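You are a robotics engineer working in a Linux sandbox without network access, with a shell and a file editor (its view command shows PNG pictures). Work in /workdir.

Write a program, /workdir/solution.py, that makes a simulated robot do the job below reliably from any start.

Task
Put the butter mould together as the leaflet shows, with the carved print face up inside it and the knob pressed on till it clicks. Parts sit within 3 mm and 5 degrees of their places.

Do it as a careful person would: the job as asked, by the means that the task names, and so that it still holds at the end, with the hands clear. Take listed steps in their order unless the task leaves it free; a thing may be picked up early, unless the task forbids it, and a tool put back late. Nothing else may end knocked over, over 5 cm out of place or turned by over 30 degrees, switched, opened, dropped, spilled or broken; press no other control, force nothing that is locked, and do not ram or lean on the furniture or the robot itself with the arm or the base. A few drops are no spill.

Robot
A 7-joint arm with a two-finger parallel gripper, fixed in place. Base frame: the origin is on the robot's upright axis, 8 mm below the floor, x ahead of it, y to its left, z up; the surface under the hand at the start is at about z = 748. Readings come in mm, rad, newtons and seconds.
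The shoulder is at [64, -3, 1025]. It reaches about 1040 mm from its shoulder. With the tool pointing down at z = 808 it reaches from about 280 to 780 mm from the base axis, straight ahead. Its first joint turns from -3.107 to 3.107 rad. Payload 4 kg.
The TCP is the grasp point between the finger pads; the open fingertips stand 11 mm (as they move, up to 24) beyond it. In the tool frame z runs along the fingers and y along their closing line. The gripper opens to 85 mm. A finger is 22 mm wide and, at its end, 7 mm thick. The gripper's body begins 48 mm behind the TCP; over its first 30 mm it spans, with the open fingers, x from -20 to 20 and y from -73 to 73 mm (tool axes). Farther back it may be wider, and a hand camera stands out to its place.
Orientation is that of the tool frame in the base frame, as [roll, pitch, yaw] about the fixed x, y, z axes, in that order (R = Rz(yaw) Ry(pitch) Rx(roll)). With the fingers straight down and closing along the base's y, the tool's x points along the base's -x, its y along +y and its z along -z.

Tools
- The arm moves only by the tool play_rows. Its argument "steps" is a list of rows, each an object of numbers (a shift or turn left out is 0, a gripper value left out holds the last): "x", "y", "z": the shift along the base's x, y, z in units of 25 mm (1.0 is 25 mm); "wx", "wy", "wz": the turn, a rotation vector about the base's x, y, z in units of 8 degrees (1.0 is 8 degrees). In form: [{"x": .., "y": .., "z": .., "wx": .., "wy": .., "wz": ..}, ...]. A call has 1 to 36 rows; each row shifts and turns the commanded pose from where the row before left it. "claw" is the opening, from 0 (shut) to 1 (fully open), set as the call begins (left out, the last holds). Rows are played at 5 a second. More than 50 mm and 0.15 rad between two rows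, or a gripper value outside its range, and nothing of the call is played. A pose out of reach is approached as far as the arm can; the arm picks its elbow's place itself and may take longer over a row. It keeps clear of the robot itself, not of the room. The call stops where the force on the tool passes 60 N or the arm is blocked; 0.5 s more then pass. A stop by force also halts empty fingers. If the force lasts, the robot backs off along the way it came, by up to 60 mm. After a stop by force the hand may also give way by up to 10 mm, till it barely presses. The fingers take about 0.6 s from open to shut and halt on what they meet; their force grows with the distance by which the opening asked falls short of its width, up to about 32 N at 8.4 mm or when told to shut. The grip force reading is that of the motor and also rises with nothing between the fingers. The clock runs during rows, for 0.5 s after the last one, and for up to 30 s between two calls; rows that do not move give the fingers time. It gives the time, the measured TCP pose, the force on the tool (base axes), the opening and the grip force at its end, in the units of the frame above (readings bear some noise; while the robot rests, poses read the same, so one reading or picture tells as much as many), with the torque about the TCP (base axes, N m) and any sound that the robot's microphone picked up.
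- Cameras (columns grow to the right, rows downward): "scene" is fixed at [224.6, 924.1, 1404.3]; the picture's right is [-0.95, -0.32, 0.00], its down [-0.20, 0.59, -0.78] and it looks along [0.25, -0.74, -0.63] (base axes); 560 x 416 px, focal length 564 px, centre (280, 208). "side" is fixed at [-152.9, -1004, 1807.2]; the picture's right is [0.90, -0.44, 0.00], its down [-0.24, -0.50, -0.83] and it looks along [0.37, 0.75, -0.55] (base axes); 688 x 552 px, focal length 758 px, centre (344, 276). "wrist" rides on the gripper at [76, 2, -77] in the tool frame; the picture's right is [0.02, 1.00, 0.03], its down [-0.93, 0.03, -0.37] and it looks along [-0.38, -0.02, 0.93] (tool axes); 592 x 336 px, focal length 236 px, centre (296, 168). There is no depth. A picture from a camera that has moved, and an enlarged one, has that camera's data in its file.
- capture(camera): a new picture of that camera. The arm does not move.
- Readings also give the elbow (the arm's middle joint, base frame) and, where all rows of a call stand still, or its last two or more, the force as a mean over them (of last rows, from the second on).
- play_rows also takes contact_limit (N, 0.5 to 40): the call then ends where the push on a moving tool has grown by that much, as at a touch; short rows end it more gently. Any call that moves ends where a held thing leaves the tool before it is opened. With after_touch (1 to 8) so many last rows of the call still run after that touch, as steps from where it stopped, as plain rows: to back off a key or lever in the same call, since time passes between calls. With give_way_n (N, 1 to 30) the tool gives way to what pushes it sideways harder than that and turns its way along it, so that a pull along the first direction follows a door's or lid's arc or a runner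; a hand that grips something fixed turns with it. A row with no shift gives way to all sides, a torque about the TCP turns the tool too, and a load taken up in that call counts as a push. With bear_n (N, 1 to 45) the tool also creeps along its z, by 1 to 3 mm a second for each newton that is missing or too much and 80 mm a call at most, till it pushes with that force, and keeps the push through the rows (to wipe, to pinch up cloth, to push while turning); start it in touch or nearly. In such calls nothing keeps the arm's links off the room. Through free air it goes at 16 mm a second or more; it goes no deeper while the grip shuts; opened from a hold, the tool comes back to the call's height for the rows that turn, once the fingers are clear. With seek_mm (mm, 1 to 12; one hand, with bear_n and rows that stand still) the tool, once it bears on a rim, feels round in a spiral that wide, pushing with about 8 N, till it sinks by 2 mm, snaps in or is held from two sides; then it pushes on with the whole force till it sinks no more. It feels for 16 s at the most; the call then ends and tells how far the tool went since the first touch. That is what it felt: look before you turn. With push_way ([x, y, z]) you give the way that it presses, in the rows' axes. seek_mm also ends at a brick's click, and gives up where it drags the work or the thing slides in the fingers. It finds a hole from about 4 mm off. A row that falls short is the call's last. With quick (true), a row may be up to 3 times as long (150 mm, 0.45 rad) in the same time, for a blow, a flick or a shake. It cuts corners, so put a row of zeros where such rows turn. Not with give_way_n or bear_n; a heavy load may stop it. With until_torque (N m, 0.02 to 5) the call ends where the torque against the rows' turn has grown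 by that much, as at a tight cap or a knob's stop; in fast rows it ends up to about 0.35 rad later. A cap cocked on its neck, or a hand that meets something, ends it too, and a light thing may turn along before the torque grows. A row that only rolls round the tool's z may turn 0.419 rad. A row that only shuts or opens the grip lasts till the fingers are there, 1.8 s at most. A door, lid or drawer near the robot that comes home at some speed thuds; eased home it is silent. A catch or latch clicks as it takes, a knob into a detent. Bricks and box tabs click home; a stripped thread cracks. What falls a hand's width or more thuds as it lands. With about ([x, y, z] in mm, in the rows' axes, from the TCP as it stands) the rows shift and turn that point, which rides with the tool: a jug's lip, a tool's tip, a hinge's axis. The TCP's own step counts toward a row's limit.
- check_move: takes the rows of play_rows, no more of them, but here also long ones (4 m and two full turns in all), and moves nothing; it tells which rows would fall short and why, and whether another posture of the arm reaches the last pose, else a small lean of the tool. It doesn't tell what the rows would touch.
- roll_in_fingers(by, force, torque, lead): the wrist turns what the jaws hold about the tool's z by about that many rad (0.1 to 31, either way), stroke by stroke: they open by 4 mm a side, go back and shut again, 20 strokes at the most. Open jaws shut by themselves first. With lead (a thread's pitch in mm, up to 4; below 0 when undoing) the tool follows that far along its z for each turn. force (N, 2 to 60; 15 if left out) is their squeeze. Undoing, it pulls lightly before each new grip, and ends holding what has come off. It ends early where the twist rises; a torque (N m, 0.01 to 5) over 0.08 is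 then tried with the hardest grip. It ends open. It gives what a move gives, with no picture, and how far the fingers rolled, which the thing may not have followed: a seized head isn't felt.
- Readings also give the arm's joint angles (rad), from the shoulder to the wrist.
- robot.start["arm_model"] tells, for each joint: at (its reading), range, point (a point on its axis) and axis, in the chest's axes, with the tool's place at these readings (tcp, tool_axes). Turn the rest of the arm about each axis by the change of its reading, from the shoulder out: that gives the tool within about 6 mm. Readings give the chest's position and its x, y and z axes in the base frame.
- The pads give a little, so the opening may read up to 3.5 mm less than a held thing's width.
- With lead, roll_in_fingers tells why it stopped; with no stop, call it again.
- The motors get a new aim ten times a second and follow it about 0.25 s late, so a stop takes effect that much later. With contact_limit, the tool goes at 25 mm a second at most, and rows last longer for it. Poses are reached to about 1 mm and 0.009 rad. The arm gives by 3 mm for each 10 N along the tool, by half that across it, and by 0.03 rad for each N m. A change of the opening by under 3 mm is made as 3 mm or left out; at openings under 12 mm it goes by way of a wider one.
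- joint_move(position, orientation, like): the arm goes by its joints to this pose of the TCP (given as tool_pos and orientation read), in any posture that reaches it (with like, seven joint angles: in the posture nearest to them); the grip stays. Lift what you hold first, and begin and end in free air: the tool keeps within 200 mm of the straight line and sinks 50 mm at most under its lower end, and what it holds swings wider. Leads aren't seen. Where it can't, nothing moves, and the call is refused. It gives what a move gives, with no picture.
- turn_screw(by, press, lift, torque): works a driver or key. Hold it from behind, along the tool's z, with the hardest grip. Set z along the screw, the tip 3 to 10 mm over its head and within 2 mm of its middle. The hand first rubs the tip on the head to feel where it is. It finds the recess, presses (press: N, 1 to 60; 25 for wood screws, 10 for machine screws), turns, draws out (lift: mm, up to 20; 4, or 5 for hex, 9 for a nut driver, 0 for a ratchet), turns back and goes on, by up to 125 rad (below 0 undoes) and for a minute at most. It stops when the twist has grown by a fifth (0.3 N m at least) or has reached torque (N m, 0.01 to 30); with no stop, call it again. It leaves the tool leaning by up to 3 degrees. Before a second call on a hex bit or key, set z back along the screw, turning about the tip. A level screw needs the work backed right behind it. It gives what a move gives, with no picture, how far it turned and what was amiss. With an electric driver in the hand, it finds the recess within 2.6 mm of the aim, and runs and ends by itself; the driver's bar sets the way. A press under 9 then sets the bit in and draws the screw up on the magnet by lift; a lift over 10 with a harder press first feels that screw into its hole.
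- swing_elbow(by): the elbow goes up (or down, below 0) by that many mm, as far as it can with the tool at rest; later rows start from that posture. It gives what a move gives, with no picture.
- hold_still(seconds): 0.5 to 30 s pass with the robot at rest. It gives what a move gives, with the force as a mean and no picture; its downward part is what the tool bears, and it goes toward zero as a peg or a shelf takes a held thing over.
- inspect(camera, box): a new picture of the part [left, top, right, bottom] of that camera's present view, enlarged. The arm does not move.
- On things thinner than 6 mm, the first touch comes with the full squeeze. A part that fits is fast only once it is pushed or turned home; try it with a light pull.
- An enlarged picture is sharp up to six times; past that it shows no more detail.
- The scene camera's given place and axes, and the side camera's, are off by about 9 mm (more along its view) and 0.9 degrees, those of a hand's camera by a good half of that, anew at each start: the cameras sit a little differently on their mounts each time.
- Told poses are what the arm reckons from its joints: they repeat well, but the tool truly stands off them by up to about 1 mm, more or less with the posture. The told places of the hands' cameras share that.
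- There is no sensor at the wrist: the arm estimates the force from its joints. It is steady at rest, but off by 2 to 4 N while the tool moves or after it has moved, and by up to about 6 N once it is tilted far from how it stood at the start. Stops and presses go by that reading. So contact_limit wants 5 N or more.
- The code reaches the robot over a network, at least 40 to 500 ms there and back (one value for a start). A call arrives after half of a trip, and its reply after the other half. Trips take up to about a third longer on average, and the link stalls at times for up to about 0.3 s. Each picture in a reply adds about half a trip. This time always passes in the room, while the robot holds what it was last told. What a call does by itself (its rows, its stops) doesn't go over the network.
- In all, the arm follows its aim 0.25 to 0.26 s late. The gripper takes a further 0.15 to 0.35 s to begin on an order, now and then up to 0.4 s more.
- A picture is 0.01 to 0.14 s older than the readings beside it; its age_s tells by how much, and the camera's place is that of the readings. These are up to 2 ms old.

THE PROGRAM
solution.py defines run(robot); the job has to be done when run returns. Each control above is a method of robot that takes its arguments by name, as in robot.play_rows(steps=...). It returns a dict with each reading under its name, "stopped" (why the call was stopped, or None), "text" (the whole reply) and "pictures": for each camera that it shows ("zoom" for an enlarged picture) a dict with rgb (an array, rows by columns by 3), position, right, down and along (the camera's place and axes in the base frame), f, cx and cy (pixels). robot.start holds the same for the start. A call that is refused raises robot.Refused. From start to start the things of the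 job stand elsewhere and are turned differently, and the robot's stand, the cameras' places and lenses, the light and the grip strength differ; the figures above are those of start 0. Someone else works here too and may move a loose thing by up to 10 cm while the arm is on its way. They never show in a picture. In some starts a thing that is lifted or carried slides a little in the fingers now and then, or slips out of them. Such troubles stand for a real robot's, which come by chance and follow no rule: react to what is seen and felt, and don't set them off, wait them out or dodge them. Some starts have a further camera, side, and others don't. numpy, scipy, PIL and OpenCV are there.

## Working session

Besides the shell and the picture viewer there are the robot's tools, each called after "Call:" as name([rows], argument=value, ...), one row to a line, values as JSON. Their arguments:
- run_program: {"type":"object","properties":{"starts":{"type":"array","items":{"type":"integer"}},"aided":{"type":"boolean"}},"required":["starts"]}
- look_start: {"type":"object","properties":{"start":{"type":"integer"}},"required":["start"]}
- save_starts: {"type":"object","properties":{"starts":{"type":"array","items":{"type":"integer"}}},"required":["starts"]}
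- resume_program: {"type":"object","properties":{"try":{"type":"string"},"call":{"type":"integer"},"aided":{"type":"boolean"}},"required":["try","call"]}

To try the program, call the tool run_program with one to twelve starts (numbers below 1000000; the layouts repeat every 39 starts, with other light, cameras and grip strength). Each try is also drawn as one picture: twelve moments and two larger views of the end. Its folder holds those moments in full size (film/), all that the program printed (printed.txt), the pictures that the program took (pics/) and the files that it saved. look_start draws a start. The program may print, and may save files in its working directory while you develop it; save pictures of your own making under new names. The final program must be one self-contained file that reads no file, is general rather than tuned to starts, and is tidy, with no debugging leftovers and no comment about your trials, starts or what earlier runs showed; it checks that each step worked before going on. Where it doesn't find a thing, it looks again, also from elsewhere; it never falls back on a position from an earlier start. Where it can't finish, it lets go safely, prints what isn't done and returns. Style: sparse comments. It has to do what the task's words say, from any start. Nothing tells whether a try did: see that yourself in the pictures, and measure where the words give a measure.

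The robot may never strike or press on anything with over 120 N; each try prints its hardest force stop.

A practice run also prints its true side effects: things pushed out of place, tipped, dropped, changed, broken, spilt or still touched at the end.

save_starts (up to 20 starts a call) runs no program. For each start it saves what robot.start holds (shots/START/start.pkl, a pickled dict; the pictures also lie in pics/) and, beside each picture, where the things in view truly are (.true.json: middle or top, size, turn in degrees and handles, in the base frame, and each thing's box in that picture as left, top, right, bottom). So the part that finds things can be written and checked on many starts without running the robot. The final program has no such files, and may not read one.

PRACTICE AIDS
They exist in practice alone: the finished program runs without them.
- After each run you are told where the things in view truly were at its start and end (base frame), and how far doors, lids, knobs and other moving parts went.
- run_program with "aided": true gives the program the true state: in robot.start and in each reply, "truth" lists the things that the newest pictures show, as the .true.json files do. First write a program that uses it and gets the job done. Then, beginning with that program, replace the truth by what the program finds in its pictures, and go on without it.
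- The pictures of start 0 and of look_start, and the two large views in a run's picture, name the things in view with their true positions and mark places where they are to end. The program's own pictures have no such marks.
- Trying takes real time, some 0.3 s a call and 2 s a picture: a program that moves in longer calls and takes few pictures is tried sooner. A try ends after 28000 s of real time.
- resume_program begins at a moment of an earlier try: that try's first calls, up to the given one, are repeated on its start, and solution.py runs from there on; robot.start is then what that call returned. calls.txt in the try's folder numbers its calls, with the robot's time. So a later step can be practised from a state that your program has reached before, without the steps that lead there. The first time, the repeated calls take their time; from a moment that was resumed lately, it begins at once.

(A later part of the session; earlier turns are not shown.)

```bash
cd /workdir && cat src/a_geom.py src/b_parts.py src/c_fit.py
```

```text
"""Assemble the butter mould: print, side boards, end boards, yokes, plunger, knob.

Parts are found by fitting their edge models to pictures of the hand camera, which is first
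calibrated on the mould base. Lengths are in mm, poses are 4x4 matrices in the base frame.
"""
import collections
import functools
import itertools

import cv2
import numpy as np
from scipy.ndimage import maximum_filter1d
from scipy.spatial import ConvexHull
from scipy.spatial.transform import Rotation

X, Y, Z = np.eye(3)
DEG = np.pi / 180


class Mishap(Exception):
    """A step didn't go as planned."""


def check(fine, complaint):
    if not fine:
        raise Mishap(complaint)


# ---------------------------------------------------------------- geometry

def pose(at=(0, 0, 0), turn=(0, 0, 0)):
    T = np.eye(4)
    T[:3, :3] = Rotation.from_rotvec(np.array(turn, float)).as_matrix()
    T[:3, 3] = at
    return T


def poses(at, turns):
    Ts = np.tile(np.eye(4), (len(at), 1, 1))
    Ts[:, :3, :3], Ts[:, :3, 3] = Rotation.from_rotvec(turns).as_matrix(), at
    return Ts


def small(step):
    return pose(step[:3], step[3:])


def spin(axis, angle):
    return pose(turn=axis * angle)


def inv(T):
    out = np.eye(4)
    out[:3, :3] = T[:3, :3].T
    out[:3, 3] = -T[:3, :3].T @ T[:3, 3]
    return out


def apply(T, points):
    return np.asarray(points) @ T[:3, :3].T + T[:3, 3]


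def spread(Ts, points):
    """The points under each of a stack of poses."""
    return points @ Ts[:, :3, :3].swapaxes(1, 2) + Ts[:, None, :3, 3]


def shifted(T, by):
    return pose(by) @ T


def moved(T, step):
    """T shifted by step[:3] and turned about its own origin by the rotation vector step[3:]."""
    turn = Rotation.from_rotvec(np.array(step[3:], float)) * Rotation.from_matrix(T[:3, :3])
    return pose(T[:3, 3] + step[:3], turn.as_rotvec())


def offset(A, B):
    return np.r_[B[:3, 3] - A[:3, 3], Rotation.from_matrix(B[:3, :3] @ A[:3, :3].T).as_rotvec()]


def gap(A, B):
    d = offset(A, B)
    return norm(d[:3]), norm(d[3:])


def swing(a, b):
    """The shortest rotation vector that takes direction a to b."""
    axis = np.cross(a, b)
    return (unit(axis) if norm(axis) > 1e-9 else X) * np.arctan2(norm(axis), np.dot(a, b))


def heading(T):
    return np.arctan2(T[1, 0], T[0, 0])


def wrap(angle):
    return (angle + np.pi) % (2 * np.pi) - np.pi


def norm(v):
    return np.linalg.norm(v, axis=-1)


def unit(v):
    return v / np.maximum(norm(v), 1e-9)[..., None]


def box(*values):
    return np.array(list(itertools.product(*values)), float)


def prism(outline, ys):
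    return np.array([(x, y, z) for x, z in outline for y in ys], float)


def mirrored(points):
    return [points, points * (-1, 1, 1)]


def ring(count):
    a = np.arange(count) * 2 * np.pi / count
    return np.c_[np.cos(a), np.sin(a), 0 * a]


def scatter(points, spacing):
    """Points spread over the surface of a convex solid."""
    out = []
    for a, b, c in points[ConvexHull(points).simplices]:
        n = int(max(norm(b - a), norm(c - a), norm(c - b)) / spacing) + 1
        out += [a + (b - a) * i / n + (c - a) * j / n for i in range(n + 1) for j in range(n + 1 - i)]
    out = np.vstack([points, out])
    return out[np.unique(np.round(out / spacing * 1.2), axis=0, return_index=True)[1]]


def far_apart(points, count):
    """The indices of so many points, each as far as can be from those before it."""
    chosen, distance = [], norm(points - points.mean(0)) + 1e6
    for _ in range(min(count, len(points))):
        chosen.append(distance.argmax())
        distance = np.minimum(distance, norm(points - points[chosen[-1]]))
    return chosen


class Shape:
    """A union of convex solids and turned (radius, height) profiles, with samples of its edges."""

    def __init__(self, solids=(), turned=(), spacing=3.0):
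        self.turned = [(np.array(at, float), np.array(profile, float)) for at, profile in turned]
        self.solids = list(solids) + [np.vstack([at + r * ring(12) + z * Z for r, z in profile])
                                      for at, profile in self.turned]
        self.faces = [np.unique(ConvexHull(s).equations.round(5) + 0.0, axis=0) for s in self.solids]
        self.planes = np.vstack(self.faces)
        self.first = np.cumsum([0] + [len(f) for f in self.faces[:-1]])
        self.corners = np.vstack(self.solids)
        self.lo, self.hi = self.corners.min(0), self.corners.max(0)
        self.middle = (self.lo + self.hi) / 2
        self.radius = norm(self.corners - self.middle).max()
        samples = [self._along(a, b, spacing) for s, f in zip(solids, self.faces) for a, b in self._edges(s, f)]
        self.shoulders = []
        for at, profile in self.turned:
            normals = unit(np.diff(np.vstack([profile[0] * (0, 1), profile, profile[-1] * (0, 1)]), axis=0))[:, ::-1] * (1, -1)
            for (r, z), pair in zip(profile, zip(normals, normals[1:])):
                out = ring(max(12, int(2 * np.pi * r / spacing)))
                circle = np.c_[at + r * out + z * Z, np.cross(Z, out)]
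                if np.dot(*pair) > 0.76:
                    self.shoulders.append((circle, np.array([a * out + b * Z for a, b in pair])))
                else:
                    samples.append(circle)
        samples = np.vstack(samples)
        samples = samples[np.sort(np.unique(samples[:, :3].round(1), axis=0, return_index=True)[1])]
        filled, inward = self._wedges(samples)
        self.edges = samples[(filled < 0.44) | ((filled > 0.6) & (filled < 0.9))]
        self.ridges = np.vstack([np.c_[samples, inward, np.cos(np.pi * filled), -np.ones(len(filled))][filled < 0.44]]
                                + [np.c_[circle, -unit(a + b), np.outer(norm(a - b) / 2 + 0.1, (1, -1))]
                                   for circle, (a, b) in self.shoulders])

    @functools.lru_cache(None)
    def landmarks(self, count):
        """Well spread samples of the outer edges: point, direction, way inward, and its cosines with the views that show it."""
        lines = self.ridges[:, 3:6, None] * self.ridges[:, None, 3:6]
        return self.ridges[far_apart(np.c_[self.ridges[:, :3], 12 * lines.reshape(-1, 9)], count)]

    def core(self):
        """Points that fill the shape."""
        points = box(*(np.linspace(lo + 2.5, hi - 2.5, int(min((hi - lo) / 3, 30))) for lo, hi in zip(self.lo, self.hi)))
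        return points[self.distance(points) < -1.5]

    def skin(self, spacing):
        points = np.vstack([scatter(s, spacing) for s in self.solids])
        return points[self.distance(points) > -0.2]

    @staticmethod
    def _edges(points, planes):
        on = np.abs(points @ planes[:, :3].T + planes[:, 3]) < 1e-2
        return [(points[i], points[j]) for i, j in itertools.combinations(range(len(points)), 2)
                if (on[i] & on[j]).sum() >= 2]

    @staticmethod
    def _along(a, b, spacing):
        a, b = np.array(a, float), np.array(b, float)
        n = max(1, int(norm(b - a) / spacing))
        return np.c_[a + np.outer((np.arange(n) + 0.5) / n, b - a), np.tile(unit(b - a), (n, 1))]

    def _wedges(self, samples):
        """How much of the space round each edge sample the shape fills, and in which direction."""
        t = samples[:, 3:]
        u = unit(np.cross(t, (0.31, 0.57, 0.76)))
        around = ring(24)[:, :1] * u[:, None] + ring(24)[:, 1:2] * np.cross(t, u)[:, None]
        inside = (self.distance((samples[:, None, :3] + 0.5 * around).reshape(-1, 3)) < 1e-3).reshape(len(t), -1)
        return inside.mean(1), unit((around * inside[..., None]).sum(1))

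    def distance(self, points):
        """A lower bound of the distance to the shape; below zero inside it."""
        d = points @ self.planes[:, :3].T + self.planes[:, 3]
        return np.maximum.reduceat(d, self.first, axis=1).min(1)

    def free_way(self, eye, points, grow):
        """The share of the way from the eye to each point that lies before the shape."""
        d0 = self.planes[:, :3] @ eye + self.planes[:, 3] - grow
        slope = (points - eye) @ self.planes[:, :3].T
        t = -d0 / np.where(np.abs(slope) < 1e-9, 1e-9, slope)
        enter = np.maximum.reduceat(np.where(slope <= -1e-9, t, 0), self.first, axis=1)
        leave = np.minimum.reduceat(np.where(slope > -1e-9, t, 1), self.first, axis=1)
        return np.where(enter < np.minimum(leave, 1), enter, 1).min(1)

    def outline(self, eye):
        """Edge samples (point, direction), with the sides and round shoulders of turned pieces as seen from eye."""
        samples = [self.edges] + [circle[((eye - circle[:, :3]) * normals).sum(2).prod(0) < 0] for circle, normals in self.shoulders]
        for at, profile in self.turned:
            to_eye = (eye - at) * (1, 1, 0)
            for (r0, z0), (r1, z1) in zip(profile, profile[1:]):
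                if z1 - z0 > 1.8:
                    cos = (r0 + (r1 - r0) / (z1 - z0) * (eye[2] - at[2] - z0)) / max(norm(to_eye), 1e-6)
                    for side in (-1, 1) if abs(cos) < 0.95 else ():
                        out = cos * unit(to_eye) + side * np.sqrt(1 - cos ** 2) * np.cross(Z, unit(to_eye))
                        samples.append(self._along(at + r0 * out + z0 * Z, at + r1 * out + z1 * Z, 2.0))
        return np.vstack(samples)


def slotted(length, width, height, floor, slots):
    """The solids of a slab with lengthwise slots (y, length, width), in order of y."""
    xs, zs = (-length / 2, length / 2), (floor, height)
    solids, y0 = [box(xs, (-width / 2, width / 2), (0, floor))], -width / 2
    for y, long, wide in slots:
        solids += [box(xs, (y0, y - wide / 2), zs)]
        solids += mirrored(box((long / 2, length / 2), (y - wide / 2, y + wide / 2), zs))
        y0 = y + wide / 2
    return solids + [box(xs, (y0, width / 2), zs)]


# ---------------------------------------------------------------- the parts

BASE_TOP, SLOT_FLOOR, SLOT_Y = 36.0, 26.0, 36.0
BLOCK_TOP, BLOCK_FLOOR = 22.0, 9.0
GROOVE_X, NOTCH_X, NOTCH_FLOOR = 61.0, 81.0, 62.0
KNOB_TOP = 32.0
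PEG = [(4, 36), (4, 42.5), (2.5, 44)]

SHAPES = {
    "base": Shape(slotted(260, 156, BASE_TOP, SLOT_FLOOR, [(-SLOT_Y, 194.8, 12.7), (SLOT_Y, 194.8, 12.7)]),
                  [((-35, 0, 0), PEG), ((35, 0, 0), PEG)], spacing=4.0),
    "block": Shape(slotted(224, 160, BLOCK_TOP, BLOCK_FLOOR, [(-55, 120, 16), (0, 72, 14), (55, 199, 14)]), spacing=4.0),
    "print": Shape([box((-54, 54), (-29, 29), (0, 16))]),
    "side board": Shape([box((-54.6, 54.6), (-6, 6), (0, 70))]
                        + mirrored(box((54.6, 67.4), (-6, 2), (0, 70)))
                        + mirrored(box((67.4, 73.5), (-6, 6), (0, 70)))
                        + mirrored(box((73.5, 88.5), (-6, 6), (0, NOTCH_FLOOR)))
                        + mirrored(box((88.5, 97), (-6, 6), (0, 70))), spacing=2.0),
    "end board": Shape([box((-33.5, 33.5), (-6, 6), (0, 60))], spacing=2.0),
    "yoke": Shape([prism([(-56.7, 25), (-56.7, 41), (-50.5, 47), (50.5, 47), (56.7, 41), (56.7, 25)], (-7, 7))]
                  + mirrored(box((42.7, 56.7), (-7, 7), (0, 25))), spacing=2.0),
    "plunger": Shape([box((-54, 54), (-29, 29), (0, 12))],
                     [((0, 0, 0), [(14, 12), (14, 75.5)]), ((0, 0, 0), [(3.9, 75.5), (3.9, 85.4), (2.4, 87)])]),
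    "knob": Shape(turned=[((0, 0, 0), [(12, 0), (12, 9)]),
                          ((0, 0, 0), [(18, 9), (21, 13), (21, 25.5), (19, 30), (10, KNOB_TOP)])], spacing=2.0),
    "leaflet": Shape([prism([(0, 0), (134, 265), (193, 0)], (-210, 210))], spacing=8.0),
}

HALF_TURN, QUARTER_TURN = spin(Z, np.pi), spin(Z, np.pi / 2)
SAME = {kind: [np.eye(4), HALF_TURN] for kind in SHAPES}
SAME["side board"] = SAME["leaflet"] = [np.eye(4)]
SAME["end board"] += [pose(60 * Z, np.pi * X), pose(60 * Z, np.pi * Y)]
SAME["knob"] = [spin(Z, a) for a in np.arange(0, 360, 30) * DEG]

# Turns about its middle after which a part looks nearly, but not quite, the same.
ALIKE = {"block": [np.pi * Z], "side board": [np.pi * X, np.pi * Y, np.pi * Z], "end board": [np.pi / 2 * Y],
         "yoke": [np.pi * X], "knob": [np.pi * X]}

# Where a draining block can hold a part.
RACK = {"side board": (0, 55, BLOCK_FLOOR), "end board": (0, 0, BLOCK_FLOOR), "yoke": (0, -55, BLOCK_FLOOR)}

# Which of a part's own directions can point up when it rests on the table.
UPS = {kind: [Z, Y, -Y, X, -X, -Z] for kind in ("print", "side board", "end board", "yoke", "knob")}
UPS["plunger"] = [Z] + [unit(np.array(v)) for s in (1, -1) for v in ((0, 63.5 * s, -15), (63.5 * s, 0, -40))]

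# Closing line, width, and points that the tool's axis may run through.
JAWS = {
    "print": [(Y, 58, [(0, 0, 8), (30, 0, 8), (-30, 0, 8)]), (Z, 16, [(0, 0, 8), (30, 0, 8), (-30, 0, 8)])],
    "side board": [(Y, 12, [(0, 0, 45), (0, 0, 25)]), (Z, 70, [(0, 0, 35), (30, 0, 35), (-30, 0, 35)])],
    "end board": [(Y, 12, [(0, 0, 30)]), (X, 67, [(0, 0, 30), (0, 0, 15), (0, 0, 45)]), (Z, 60, [(0, 0, 30)])],
    "yoke": [(Y, 14, [(0, 0, 35.5)]), (Z, 22, [(0, 0, 36)])],
    "plunger": [(axis, 28, [(0, 0, 52)]) for axis in ring(12)[:6]],
    "knob": [(axis, 42, [(0, 0, 19)]) for axis in ring(12)[:6]],
}

THINGS = {"base": 1, "block": 2, "side board": 2, "plunger": 1, "print": 1, "end board": 2, "yoke": 2, "knob": 1}

# The leaflet's order: kind, places on the base, depth of the way in, and the parts that guide it.
STEPS = [
    ("print", [pose(BASE_TOP * Z)], 8.0, ["base"]),
    ("side board", [T @ pose((0, -SLOT_Y, SLOT_FLOOR)) for T in (np.eye(4), HALF_TURN)], 10.0, ["base"]),
    ("end board", [pose((x, 0, BASE_TOP)) @ QUARTER_TURN for x in (-GROOVE_X, GROOVE_X)], 60.0, ["side board"]),
    ("yoke", [pose((x, 0, SLOT_FLOOR + NOTCH_FLOOR - 25)) @ QUARTER_TURN for x in (-NOTCH_X, NOTCH_X)], 33.0, ["side board"]),
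    ("plunger", [pose((BASE_TOP + 16) * Z)], 44.0, ["side board", "end board"]),
    ("knob", [pose((BASE_TOP + 16 + 75.5) * Z)], 11.5, ["plunger"]),
]


# ---------------------------------------------------------------- fitting models to pictures

class Part:
    def __init__(self, kind, T, shape=None):
        self.kind, self.T, self.shape = kind, T, shape or SHAPES[kind]
        self.score = self.shown = 0.0

    def at(self, T):
        return Part(self.kind, T, self.shape)

    def turned(self, turn):
        """The pose after a turn about the part's own middle and axes."""
        return self.T @ pose(self.shape.middle, turn) @ pose(-self.shape.middle)

    @property
    def middle(self):
        return apply(self.T, self.shape.middle)

    @property
    def corners(self):
        return apply(self.T, self.shape.corners)

    def distance(self, points):
        return self.shape.distance(apply(inv(self.T), points))

    def free_way(self, eye, points, grow=-0.15):
        ray, centre = points - eye, self.middle - eye
        nearest = np.clip(ray @ centre / (ray * ray).sum(1), 0, 1)
        near = norm(ray * nearest[:, None] - centre) < self.shape.radius + 2 * abs(grow)
        share = np.ones(len(points))
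        if near.any():
            back = inv(self.T)
            share[near] = self.shape.free_way(apply(back, eye), apply(back, points[near]), grow)
        return share


def camera_pose(picture):
    T = np.eye(4)
    T[:3, :3] = Rotation.from_matrix(np.c_[picture["right"], picture["down"], picture["along"]]).as_matrix()
    T[:3, 3] = picture["position"]
    return T


class View:
    """A picture, the camera's told pose, its correction, the play (mm) left in that, and the robot's parts in it.

    sway tells how the camera moves with each of 13 errors: six of its own pose and seven of the arm's joints.
    """

    def __init__(self, picture, fix, screens=(), play=0.25, screws=np.zeros((7, 6))):
        self.told, self.fix, self.screens, self.play = camera_pose(picture), fix, list(screens), play
        shifts, turns = screws[:, :3] + np.cross(screws[:, 3:], self.told[:3, 3]), screws[:, 3:]
        self.sway = np.vstack([np.eye(6), np.c_[shifts @ self.told[:3, :3], turns @ self.told[:3, :3]]]).T
        self.f, self.centre = picture["f"], np.array([picture["cx"], picture["cy"]]) - 0.5
        self.image = cv2.GaussianBlur(np.asarray(picture["rgb"], np.float32), (0, 0), 0.7)
        self.size = np.array(self.image.shape[1::-1])

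    @property
    def T(self):
        return self.told @ self.fix

    def project(self, points):
        local = apply(inv(self.T), points)
        return self.centre + self.f * local[:, :2] / np.maximum(local[:, 2:], 1.0), local

    def rays(self, uv):
        return np.c_[(uv - self.centre) / self.f, np.ones(len(uv))] @ self.T[:3, :3].T

    def sees(self, points, others=()):
        uv, local = self.project(points)
        seen = (local[:, 2] > 20) & (uv > 4).all(1) & (uv < self.size - 5).all(1)
        eye = self.T[:3, 3]
        for part, grow in [(p, -0.15) for p in others] + [(p, 2.0) for p in self.screens]:
            if seen.any():
                seen[seen] = part.free_way(eye, points[seen], grow) >= 1
        return seen

    def colours(self, uv):
        uv = np.asarray(uv, np.float32)
        flat = uv.reshape(len(uv), -1, 2)
        return cv2.remap(self.image, flat, None, cv2.INTER_LINEAR,
                         borderMode=cv2.BORDER_REPLICATE).reshape(uv.shape[:-1] + (3,))

    def edge_samples(self, part, others):
        """The part's edge samples that this picture shows, in the part's frame."""
        samples = part.shape.outline(apply(inv(part.T), self.T[:3, 3]))
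        return samples[self.sees(apply(part.T, samples[:, :3]), [part, *others])]

    def match(self, part, samples, reach):
        """For each sample, how far (px) across its edge the picture shows one, and how clearly."""
        points = apply(part.T, samples[:, :3])
        uv, local = self.project(points)
        scale = self.f / local[:, 2]
        along = self.project(points + samples[:, 3:] @ part.T[:3, :3].T)[0] - uv
        foreshortened = norm(along) / scale
        along = unit(along)
        across = along[:, ::-1] * (1, -1)
        span = np.clip(reach * scale, 1.6, 30)
        n = int(span.max()) + 2
        steps = np.arange(-n - 1, n + 2.0)
        strip = self.colours(uv[:, None, None] + steps[:, None, None] * across[:, None, None]
                             + np.array([-2.4, -0.8, 0.8, 2.4])[:, None] * along[:, None, None])
        profile = strip.mean(2)
        level = profile.mean(2)
        slope = norm(profile[:, 2:] - profile[:, :-2]) / (level[:, 2:] + level[:, :-2] + 160)
        ripple = norm(strip[:, 1:-1, 2:].mean(2) - strip[:, 1:-1, :2].mean(2)) / (2 * level[:, 1:-1] + 160)
        before, here, after = slope[:, :-2], slope[:, 1:-1], slope[:, 2:]
        place = steps[2:-2] + np.clip(0.5 * (after - before) / np.maximum(2 * here - before - after, 1e-6), -0.5, 0.5)
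        clear = np.maximum(here - 0.5 * ripple[:, 1:-1] - 0.008, 0)
        clear = clear / (clear + 0.03) * ((here >= before) & (here > after) & (np.abs(place) < span[:, None]))
        best = (clear * np.exp(-(place / span[:, None]) ** 2)).argmax(1)
        rows = np.arange(len(best))
        lever = np.c_[across, -(across * local[:, :2]).sum(1) / local[:, 2]] * scale[:, None]
        return place[rows, best], clear[rows, best] * np.minimum(1, 2 * foreshortened), scale, lever, points, local

    def support(self, part, others):
        """Points on the part's visible edges, their weights (more for rare directions) and how well each is met."""
        samples = self.edge_samples(part, others)
        weight = (10 + ((samples[:, 3:] @ samples[:, 3:].T) ** 2 > 0.8).sum(1)) ** -0.5
        met = np.minimum(1, 3 * self.match(part, samples, 0.6)[1]) if len(samples) else weight
        return apply(part.T, samples[:, :3]), weight, met


def fit(parts, views, others=(), slack=(3, 3, 0.7, 0.002, 0.002, 0.03), axes=np.eye(4),
        reaches=(3, 2, 1.2, 0.7, 0.5), lens=None):
    """Move the parts as one body till their edges meet the pictures', and score them.

    slack is how far the first part may be from its present pose: along the axes and about them.
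    With lens, the slack of the camera (mm, rad) and of the joints, the views are corrected too and their errors returned.
    """
    scenes = [[q for q in list(parts) + [o for o in others if o not in parts] if q is not p] for p in parts]
    start, fixes, errors = parts[0].T, [view.fix for view in views], np.zeros(13 + 6 * len(views))
    slack = 1e-6 + np.r_[slack, np.repeat(lens or (0, 0, 0), (3, 3, 7)), np.repeat([(view.play, 0.0006) for view in views], 3)]
    frame = np.eye(len(slack))
    frame[:3, :3] = frame[3:6, 3:6] = axes[:3, :3]
    prior = frame @ np.diag(slack ** -2) @ frame.T
    for k, reach in enumerate(reaches):
        if k % 2 == 0:
            shown = [(i, v, p, v.edge_samples(p, scene)) for i, v in enumerate(views) for p, scene in zip(parts, scenes)]
        found = [np.zeros((0, 3 + len(slack)))]
        for i, view, part, samples in shown:
            if len(samples):
                miss, clear, scale, lever, points, local = view.match(part, samples, reach)
                J = np.zeros((len(miss), len(slack)))
                push = lever @ view.T[:3, :3].T
                J[:, :6] = np.c_[push, np.cross(points - parts[0].T[:3, 3], push)]
                J[:, 19 + 6 * i:25 + 6 * i] = camera = -np.c_[lever, np.cross(local, lever)]
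                J[:, 6:19] = camera @ view.sway
                found.append(np.c_[miss, clear / (0.8 ** 2 + (0.5 * scale) ** 2), np.maximum(1.2, reach * scale), J])
        found = np.vstack(found)
        miss, weight, width, J = found[:, 0], found[:, 1], found[:, 2], found[:, 3:]
        now, step = np.r_[offset(start, parts[0].T), errors.ravel()], np.zeros(len(slack))
        for tight in (1.0, 0.6, 0.4, 0.4):
            w = weight / (1 + ((miss - J @ step) / (tight * width)) ** 2) ** 2
            step = np.linalg.solve(J.T @ (J * w[:, None]) + prior, J.T @ (w * miss) - prior @ now)
        change = pose(parts[0].T[:3, 3] + step[:3], step[3:6]) @ pose(-parts[0].T[:3, 3])
        errors += step[6:]
        for part in parts:
            part.T = change @ part.T
        for view, fix, own in zip(views, fixes, errors[13:].reshape(-1, 6)):
            view.fix = fix @ small(view.sway @ errors[:13] + own)
    for part, scene in zip(parts, scenes):
        _, weight, met = map(np.concatenate, zip(*(view.support(part, scene) for view in views)))
        part.score, part.shown = weight @ met / (1 + weight.sum()), weight.sum()
    if lens:
        return errors[:13]
    for view, fix in zip(views, fixes):
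        view.fix = fix


def align(view, parts, lens=(0.5, 0.003), reaches=(3, 2), others=()):
    """Correct the view's camera till the parts meet the picture; how well they then do."""
    copies = [p.at(p.T) for p in parts]
    fit(copies, [view], others, np.zeros(6), reaches=reaches, lens=(*lens, 0))
    return joint_score(copies)


def joint_score(parts):
    return sum(p.score * (p.shown + 1) for p in parts) / (1 + sum(p.shown for p in parts))


def best(parts):
    return max(parts, key=lambda part: part.score)
```

```bash
cd /workdir && cat src/d_find.py
```

```text
# ---------------------------------------------------------------- searching pictures for parts

DIRECTIONS, COARSE = 8, 3


class Clues:
    """The edges in a view that no known part explains, and how far one sees past the known parts."""

    def __init__(self, view, known=()):
        self.view, image = view, view.image
        level = cv2.GaussianBlur(image.mean(2), (0, 0), 1.5)
        slopes = [cv2.Sobel(image, cv2.CV_32F, *order) / (8 * level[..., None] + 640) for order in ((1, 0), (0, 1))]
        xx, xy, yy = ((a * b).sum(2) for a, b in itertools.combinations_with_replacement(slopes, 2))
        angle = np.arctan2(2 * xy, xx - yy) / 2
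        dx, dy = (np.int16(1000 * np.sqrt(xx + yy) * f(angle)) for f in (np.cos, np.sin))
        self.edges = cv2.Canny(dx, dy, 16, 30, L2gradient=True)
        self.direction = (angle / np.pi + 0.5) * DIRECTIONS
        self.blue = np.uint8(image[..., 2] > 1.12 * image[..., 0] + 6)
        self.bare = cv2.distanceTransform(self.blue, cv2.DIST_L2, 3)
        uv = np.stack(np.meshgrid(*(np.arange(1, n + COARSE, COARSE) for n in view.size)), -1)
        self.depth = np.full(uv.shape[:2], 2000.0)
        self.rays = view.rays(uv.reshape(-1, 2)) * 2000
        self.taken, self.points, self.met = np.zeros_like(self.edges), np.zeros((0, 3)), np.zeros(0)
        for screen in view.screens:
            self.cover(screen, 3.0)
        self.explain(known)

    def confine(self, top):
        """Leave out the table's rim and what lies beside it."""
        eye = self.view.T[:3, 3]
        height = eye[2] - top[0, 2]
        beyond, above = (outside(top, eye + self.rays * h / np.maximum(-self.rays[:, 2:], 1)).reshape(self.depth.shape)
                         for h in (height, height - 110))
        self.depth[(beyond > 35) & (above > 0)] = 0
        rim = cv2.HoughLinesP(cv2.dilate(self.edges * self.enlarged(beyond > -15), np.ones((2, 2))), 1, 0.25 * DEG, 60,
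                              minLineLength=140 * self.view.f / height, maxLineGap=3)
        if rim is not None:
            cv2.polylines(self.taken, rim.reshape(-1, 2, 2), False, 1, 2)
        self.edges[self.taken > 0] = 0

    def enlarged(self, mask):
        return mask.repeat(COARSE, 0).repeat(COARSE, 1)[:self.view.size[1], :self.view.size[0]]

    def cover(self, part, grow=-0.15):
        eye = self.view.T[:3, 3]
        share = part.free_way(eye, eye + self.rays, grow).reshape(self.depth.shape)
        self.depth = np.minimum(self.depth, 2000 * share)
        if part.kind not in THINGS:
            self.edges[self.enlarged(share < 1)] = 0
        kept = part.free_way(eye, self.points) >= 1
        self.points, self.met = self.points[kept], self.met[kept]

    def explain(self, parts):
        view = self.view
        for part in parts:
            self.cover(part)
        for part in parts:
            others = [p for p in parts if p is not part]
            samples, (points, _, met) = view.edge_samples(part, others), view.support(part, others)
            ends = [view.project(apply(part.T, samples[:, :3] + s * samples[:, 3:]))[0] for s in (-2, 2)]
            cv2.polylines(self.taken, np.int32(np.stack(ends, 1).round()), False, 1, 2)
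            self.points, self.met = np.vstack([self.points, points]), np.r_[self.met, met]
        self.edges[self.taken > 0] = 0
        self.__dict__.pop("to_edge", None)

    def weigh(self, part, known):
        """For and against a part: its own new edges should show, and the known edges behind it shouldn't."""
        points, weight, met = self.view.support(part, known)
        u, v = np.int32(self.view.project(points)[0].round()).T
        weight, met = weight * np.where(self.taken[v, u], 0.2, 1), np.where(self.bare[v, u] > 3, 0, met)
        hidden = self.met[part.free_way(self.view.T[:3, 3], self.points, -2.5) < 1]
        return weight @ met + 0.1 * (1 - hidden).sum(), weight.sum() + 0.1 * len(hidden)

    def to_edge(self):
        """For each direction, every pixel's distance to an edge that runs that way."""
        apart = (np.abs((self.direction - k + DIRECTIONS / 2) % DIRECTIONS - DIRECTIONS / 2) for k in range(DIRECTIONS))
        return np.minimum([cv2.distanceTransform(np.uint8((self.edges == 0) | (d > 0.85)), cv2.DIST_L2, 3) for d in apart], 999)

    def locate(self, local):
        """The pixels of points in the camera's frame, their scale, and whether they can be seen."""
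        scale = self.view.f / np.maximum(local[2], 1)
        u, v = (np.int32(local[i] * scale + np.float32(self.view.centre[i] + 0.5)) for i in (0, 1))
        seen = (local[2] > 20) & (u > 1) & (v > 1) & (u < self.view.size[0] - 2) & (v < self.view.size[1] - 2)
        u, v = u * seen, v * seen
        return u, v, scale, seen & (local[2] < self.depth[v // COARSE, u // COARSE] + 5)

    def carves(self, points, tolerance):
        """Whether the bare table shows through each point, and whether the point is in sight at all."""
        u, v, scale, seen = self.locate(np.moveaxis(np.float32(apply(inv(self.view.T), points)), -1, 0))
        return seen & (self.bare[v, u] > 1.5 + tolerance * scale), seen

    def tally(self, marks, Ts, tolerance):
        """For each pose, how many of the landmarks meet an edge, and how many are in sight."""
        local, marks = np.float32(inv(self.view.T) @ Ts), np.float32(marks)
        at, along, inward, most, least = marks[:, :3], marks[:, 3:6], marks[:, 6:9], marks[:, 9], marks[:, 10]
        turn = local[:, :3, :3].swapaxes(0, 1)
        points, run = turn @ at.T + local[:, :3, 3].T[..., None], turn @ along.T
        u, v, scale, seen = self.locate(points)
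        aside = np.sqrt(np.maximum((points * points).sum(0) - (points * run).sum(0) ** 2, 0))
        behind = -(points * (turn @ inward.T)).sum(0)
        seen &= (behind < most * aside) & (behind >= least * aside)
        du, dv = run[:2] * points[2] - points[:2] * run[2]
        seen &= (du * du + dv * dv > (0.3 * points[2]) ** 2) & (self.taken[v, u] == 0)
        way = np.int32(np.arctan2(dv, du) * np.float32(DIRECTIONS / np.pi) + np.float32(DIRECTIONS + 0.5)) % DIRECTIONS
        near = np.maximum(1 - (self.to_edge[way, v, u] / (1.5 + tolerance * scale)) ** 2, 0)
        return (np.where(self.bare[v, u] > 2 + tolerance * scale, -1, near) * seen).sum(1), seen.sum(1)


def rate(shape, Ts, clues, tolerance, count=80):
    """A rough rating, up to 1, of how well each pose explains the clues."""
    marks, found, total = shape.landmarks(count), np.zeros(len(Ts)), np.full(len(Ts), 0.2 * count)
    middles = spread(Ts, shape.middle[None])[:, 0]
    for clue in clues:
        uv, local = clue.view.project(middles)
        beyond = np.maximum(-uv, uv - clue.view.size).max(1) * np.maximum(local[:, 2], 1) / clue.view.f
        shown = np.flatnonzero(beyond < shape.radius)
        for rows in np.array_split(shown, len(shown) // 1000 + 1):
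            met, seen = clue.tally(marks, Ts[rows], tolerance)
            found[rows] += met
            total[rows] += seen
    return found / total


def distinct_best(shape, Ts, rating, count, cell):
    """The best poses, with no two in the same cell of places."""
    order = np.argsort(-rating)[:40 * count]
    corners = spread(Ts[order], box(*zip(shape.lo, shape.hi)))
    keys = np.round(np.c_[corners.mean(1), corners.std(1), (corners[..., 0] * corners[..., 1]).mean(1)
                          / shape.radius - corners[..., 0].mean(1) * corners[..., 1].mean(1) / shape.radius] / cell)
    return Ts[order[np.sort(np.unique(keys, axis=0, return_index=True)[1])[:count]]]


def sift(shape, seeds, clues, freedom, stages, axes=np.eye(4)):
    """Narrow the seeds down to a few poses, shaking the best at each stage along and about the free axes."""
    chance, Ts = np.random.default_rng(0), seeds
    for k, (tolerance, keep, shakes) in enumerate(stages):
        Ts = distinct_best(shape, Ts, rate(shape, Ts, clues, tolerance, 80 if k else 40), keep, 1.2 * tolerance)
        parents = np.repeat(Ts, shakes, axis=0)
        steps = chance.normal(size=(len(parents), 6)) * freedom * tolerance * np.repeat((0.5, 0.6 / shape.radius), 3)
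        steps *= chance.choice((0.4, 1.0), (len(parents), 1))
        middles = spread(parents, shape.middle[None])[:, 0]
        parents[:, :3, 3] -= middles
        Ts = np.vstack([Ts, poses(middles + steps[:, :3] @ axes[:3, :3].T, steps[:, 3:] @ axes[:3, :3].T) @ parents])
    return Ts


def resting(kind, up, yaw, at):
    """The pose of a part that rests with its middle over a point, with one of its own directions up."""
    T = spin(Z, yaw) @ pose(turn=swing(up, Z))
    return shifted(T, at - np.r_[apply(T, SHAPES[kind].middle)[:2], apply(T, SHAPES[kind].corners)[:, 2].min()])


def laid_out(kind, ups, spots, relief, clues, step, tolerance):
    """Poses of a part laid at the spots in every heading, without those that the bare table shows through."""
    shape, found = SHAPES[kind], [np.zeros((0, 4, 4))]
    probes = shape.core[far_apart(shape.core, 24)]
    for up in ups:
        level = resting(kind, up, 0, np.zeros(3))
        weight = apply(level, shape.core[norm(shape.core - shape.middle).argmin()])
        under = np.c_[spots[:, :2], relief.under(spots)]
        carved, seen = np.any([c.carves(under + weight[2] * Z, tolerance + norm(weight[:2])) for c in clues], axis=0)
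        at = under[seen & ~carved & (under[:, 2] < relief.table + 125)]
        turn = np.pi if any(np.allclose(same[:3, :3] @ up, up) for same in SAME[kind][1:]) else 2 * np.pi
        for yaw in np.arange(0, turn, min(0.9 * step / shape.radius, 0.2)) if kind != "knob" or up[2] < 0.9 else (0,):
            Ts = poses(at * (1, 1, 0), 0 * at) @ spin(Z, yaw) @ level
            points = spread(Ts, probes)
            rise = (relief.under(points) - points[..., 2]).max(1) + apply(level, probes)[:, 2].min()
            Ts[:, 2, 3] += rise
            points[..., 2] += rise[:, None]
            kept = np.flatnonzero(rise < relief.table + 125)
            for clue in clues:
                kept = kept[~clue.carves(points[kept, :8], tolerance)[0].any(1)]
            found.append(Ts[kept])
    return np.vstack(found)


def table_top(clues, table):
    """The outline of the table's blue top."""
    spots = box(np.arange(100, 1100, 10.0), np.arange(-800, 1000, 10.0), (table,))
    blue, seen = np.sum([clue.carves(spots, 0) for clue in clues], axis=0)
    _, patches = cv2.connectedComponents(np.uint8(2 * blue > seen).reshape(100, -1), connectivity=4)
    spots = spots[patches.ravel() == 1 + np.bincount(patches.ravel(), minlength=2)[1:].argmax()]
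    check(len(spots) > 200, "the table isn't to be seen")
    return spots[ConvexHull(spots[:, :2]).vertices]


def outside(top, points):
    sides = ConvexHull(top[:, :2]).equations
    return (points[:, :2] @ sides[:, :2].T + sides[:, 2]).max(1)


def spots_on(top, step, margin=20.0):
    spots = box(*(np.arange(lo - margin, hi + margin, step) for lo, hi in zip(top.min(0)[:2], top.max(0)[:2])), top[:1, 2])
    return spots[outside(top, spots) < margin]


def base_poses(views, table):
    """A few rough poses, one of which should be the base's."""
    shape, clues = SHAPES["base"], [Clues(view) for view in views]
    seeds = laid_out("base", [Z], spots_on(table_top(clues, table), 12), Relief(table, []), clues, 12, 10)
    Ts = sift(shape, np.vstack([seeds, [np.eye(4)]]), clues, (1, 1, 0.5, 0, 0, 1), [(14, 200, 10), (10, 60, 20), (6, 60, 0)])
    return [shifted(T, (table - T[2, 3]) * Z) for T in distinct_best(shape, Ts, -np.arange(len(Ts)), 3, 60)]


def overlap(part, others):
    core = apply(part.T, part.shape.core[::7])
    return sum((p.distance(core) < -1).mean() for p in others)


def missing(parts):
    return list((collections.Counter(THINGS) - collections.Counter(p.kind for p in parts)).elements())


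LEVEL, FREE = np.array([1, 1, 0, 0, 0, 1]), np.ones(6)
FOUND, IN_SIGHT, CARVED = 0.62, 8.0, 0.028


class Search:
    """Finds parts in a set of views, each among the edges that those found before it leave unexplained."""

    def __init__(self, views, known, top, centre=None, radius=np.inf):
        self.views, self.known, self.top, self.hunches = views, list(known), top, []
        self.centre, self.radius = top[0] if centre is None else centre, radius
        for view in views:
            align(view, self.known)
        self.clues = [Clues(view, self.known) for view in views]
        for clue in self.clues:
            clue.confine(top)

    def complete(self, sure):
        """Add what is missing and can be found: first whatever surely stands upright, then the rest, lying anyhow."""
        for kind in ["leaflet"] * all(p.kind != "leaflet" for p in self.known) + missing(self.known):
            part = self.upright(kind)
            dbg("upright", kind, part.middle.round(), part.score)
            if part.score > (sure if kind in UPS else FOUND):
                self.add(part)
        for kind in (kind for kind in missing(self.known) if kind in UPS):
            part = best([self.upright(kind), self.level(kind)])
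            dbg("level", kind, part.middle.round(), part.score, part.T[2, :3])
            if part.score < 0.8:
                rival = self.tilted(kind)
                dbg("tilted", kind, rival.middle.round(), rival.score, rival.T[2, :3])
                part = rival if rival.score > part.score + 0.03 else part
            if part.score > FOUND:
                self.add(part)
            elif part.score > 0.35:
                self.hunches.append(part)
        return self.known, self.hunches

    def add(self, part):
        if part.kind == "print":
            part.T = face_up(part, self.views, self.known)
        if part.kind == "side board":
            part.T = way_round(part, self.views, self.known)
        self.known.append(part)
        for clue in self.clues:
            if part.shape.radius > 120:
                align(clue.view, self.known)
            clue.explain([part])

    def spots(self, step):
        spots = spots_on(self.top, step)
        return spots[(norm((spots - self.centre)[:, :2]) < self.radius) & (norm((spots - SHOULDER)[:, :2]) < 920)]

    def lying(self, kind, ups, step, on=None):
        relief = Relief(self.top[0, 2], self.known if on is None else on)
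        return laid_out(kind, ups, self.spots(step), relief, self.clues, step, step)

    def slots(self, kind):
        """The places made for the part, and poses on the way into them."""
        racks = [p.T @ pose(RACK[kind]) for p in self.known if p.kind == "block" and kind in RACK]
        seats = [p.T @ shifted(place, up * Z) for p in self.known for name, places, depth, _ in STEPS
                 if p.kind == "base" and name == kind for place in places for up in np.arange(0, depth + 3, 3.0)]
        return np.reshape(racks + seats, (-1, 4, 4))

    def upright(self, kind):
        if kind == "leaflet":
            spots = spots_on(self.top, 12, 60)
            facing = np.outer(np.arctan2(spots[:, 1], spots[:, 0]), Z)
            return self.pursue(kind, np.vstack([poses(spots, facing + a * Z) for a in np.arange(-1, 1, 0.05)]), LEVEL, 12)
        step = 12 if kind in ("base", "block") else 8
        homes = [p.T @ T @ pose(RACK[kind]) for p in self.known if p.kind == "block" and kind in RACK for T in SAME["block"]]
        return self.pursue(kind, self.lying(kind, [Z], step), LEVEL, step, homes)

    def level(self, kind):
        return self.pursue(kind, self.lying(kind, UPS[kind], 8), LEVEL, 8)

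    def tilted(self, kind):
        ups = unit(box(*[np.linspace(-1, 1, 12)] * 3))
        ups = ups[np.all([ups @ (1, 2, 4) >= apply(same, ups) @ (1, 2, 4) - same[:3, 3] @ (1, 2, 4) - 1e-6 for same in SAME[kind]], axis=0)]
        ups = ups[far_apart(ups, 70 // len(SAME[kind]) + 3)]
        return self.pursue(kind, np.vstack([self.slots(kind), self.lying(kind, ups, 14)]), FREE, 12)

    def pursue(self, kind, seeds, freedom, tolerance, likely=()):
        shape, free = SHAPES[kind], freedom is FREE
        stages = [(tolerance, 1500, 14), (8, 600, 25), (5, 200, 50), (3.5, 60, 100), (2, 20, 150), (1.5, 20, 0)] if free \
            else [(tolerance, 400, 10), (5, 100, 15), (2.5, 30, 20), (1.5, 20, 0)]
        Ts = sift(shape, np.vstack([seeds, [np.eye(4)]]), self.clues, freedom, stages)
        parts = [self.fitted(kind, T, free) for T in [*likely, *distinct_best(shape, Ts, -np.arange(len(Ts)), 4, 8)]]
        return best(parts + [self.fitted(kind, best(parts).turned(turn), free) for turn in ALIKE.get(kind, ())])

    def fitted(self, kind, T, free):
        part = Part(kind, T)
        fit([part], self.views, self.known, (4, 4, 4, 0.1, 0.1, 0.1) if free else (4, 4, 1, 0.003, 0.003, 0.1), reaches=(4, 3, 2, 1.2, 0.7))
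        found, total = np.sum([clue.weigh(part, self.known) for clue in self.clues], axis=0)
        sunk = max(0, self.top[0, 2] - part.corners[:, 2].min() - 3)
        part.score = found / (total + 3) - 4 * overlap(part, self.known) - 0.04 * sunk
        return part


def face_up(part, views, others):
    """The print's pose, or the one turned over, whichever has the more finely patterned face as its top."""
    def pattern(T):
        points, found = apply(T, box(np.arange(-42, 43, 1.5), np.arange(-12, 13, 1.5), part.shape.hi[2:])), []
        for view in views:
            seen = view.sees(points, others)
            if seen.mean() > 0.5 and unit(view.T[:3, 3] - T[:3, 3]) @ T[:3, 2] > 0.3:
                grey = np.log(view.colours(view.project(points)[0]).mean(1) + 20).reshape(-1, 17)
                found.append(np.median(np.abs(grey - cv2.GaussianBlur(grey, (0, 0), 2.5)).ravel()[seen]))
        return np.median(found) if found else CARVED

    return max(part.T, part.turned(np.pi * X), key=pattern)


def way_round(part, views, others, margin=0.0):
    """The side board's pose, or a turned one if its grooves and notches are better met by more than the margin."""
    def edges(T):
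        return [view.support(part.at(T), others) for view in views]

    def lead(T):
        total = 8 * (T[2, 2] - part.T[2, 2])
        for (ours, _, met), (theirs, _, matched) in zip(edges(T), present):
            apart = norm(ours[:, None] - theirs) > 1.3
            total += (met[apart.all(1)] - 0.35).sum() - (matched[apart.all(0)] - 0.35).sum()
        return total

    present, rivals = edges(part.T), [part.turned(turn) for turn in ALIKE[part.kind]]
    dbg("way round", np.round([lead(T) for T in rivals]), margin)
    return [part.T, *rivals][np.argmax([margin, *map(lead, rivals)])]


def refind(part, views, scene, axes, slack, span, guesses=(), enough=0.9):
    """The part as the views show it: probably within the slack of its pose along and about the axes, surely within the span."""
    def fitted(T):
        copy = part.at(T)
        fit([copy], views, scene, slack, axes, (3.5, 3, 2, 1.5, 1, 0.7, 0.5))
        return copy

    found = best(map(fitted, [part.T, *guesses]))
    if found.score < enough and found.shown > IN_SIGHT:
        steps = box(*(np.arange(lo, hi + 1e-6, step) for lo, hi, step in zip(*span, np.repeat((3, 0.06), 3))))
        seeds = axes @ poses(steps[:, :3], steps[:, 3:]) @ inv(axes) @ part.T
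        Ts = sift(part.shape, seeds, [Clues(view, scene) for view in views], np.minimum(slack / np.repeat((2, 0.03), 3), 1) ** 2,
                  [(3, 200, 10), (1.5, 60, 20), (0.8, 20, 0)], axes)
        rival = best(map(fitted, distinct_best(part.shape, Ts, -np.arange(len(Ts)), 5, 3)))
        if rival.score > found.score + min(0.02 + np.dot(gap(found.T, rival.T), (0.01, 0.3)), 0.15):
            dbg("rival", found.score, rival.score)
            found = rival
    return found


def reconciled(part, views):
    """The part as each view shows it by itself, and the shift of the camera that makes the views agree."""
    slack, span = np.array((8, 8, 8, 0.015, 0.015, 0.03)), np.outer((-1, 1), (30, 30, 18, 0, 0, 0))
    sightings = [refind(part, [view], [], pose(part.middle), slack, span, enough=1) for view in views]
    terms = np.vstack([np.c_[np.eye(3), -view.T[:3, :3]] for view in views] + [0.2 * np.eye(6)[3:]])
    middle, shift = np.linalg.lstsq(terms, np.ravel([p.middle for p in sightings] + [0 * Z]), rcond=None)[0].reshape(2, 3)
    found = part.at(shifted(part.T, middle - part.middle))
    found.score = joint_score(sightings)
    return found, shift
```

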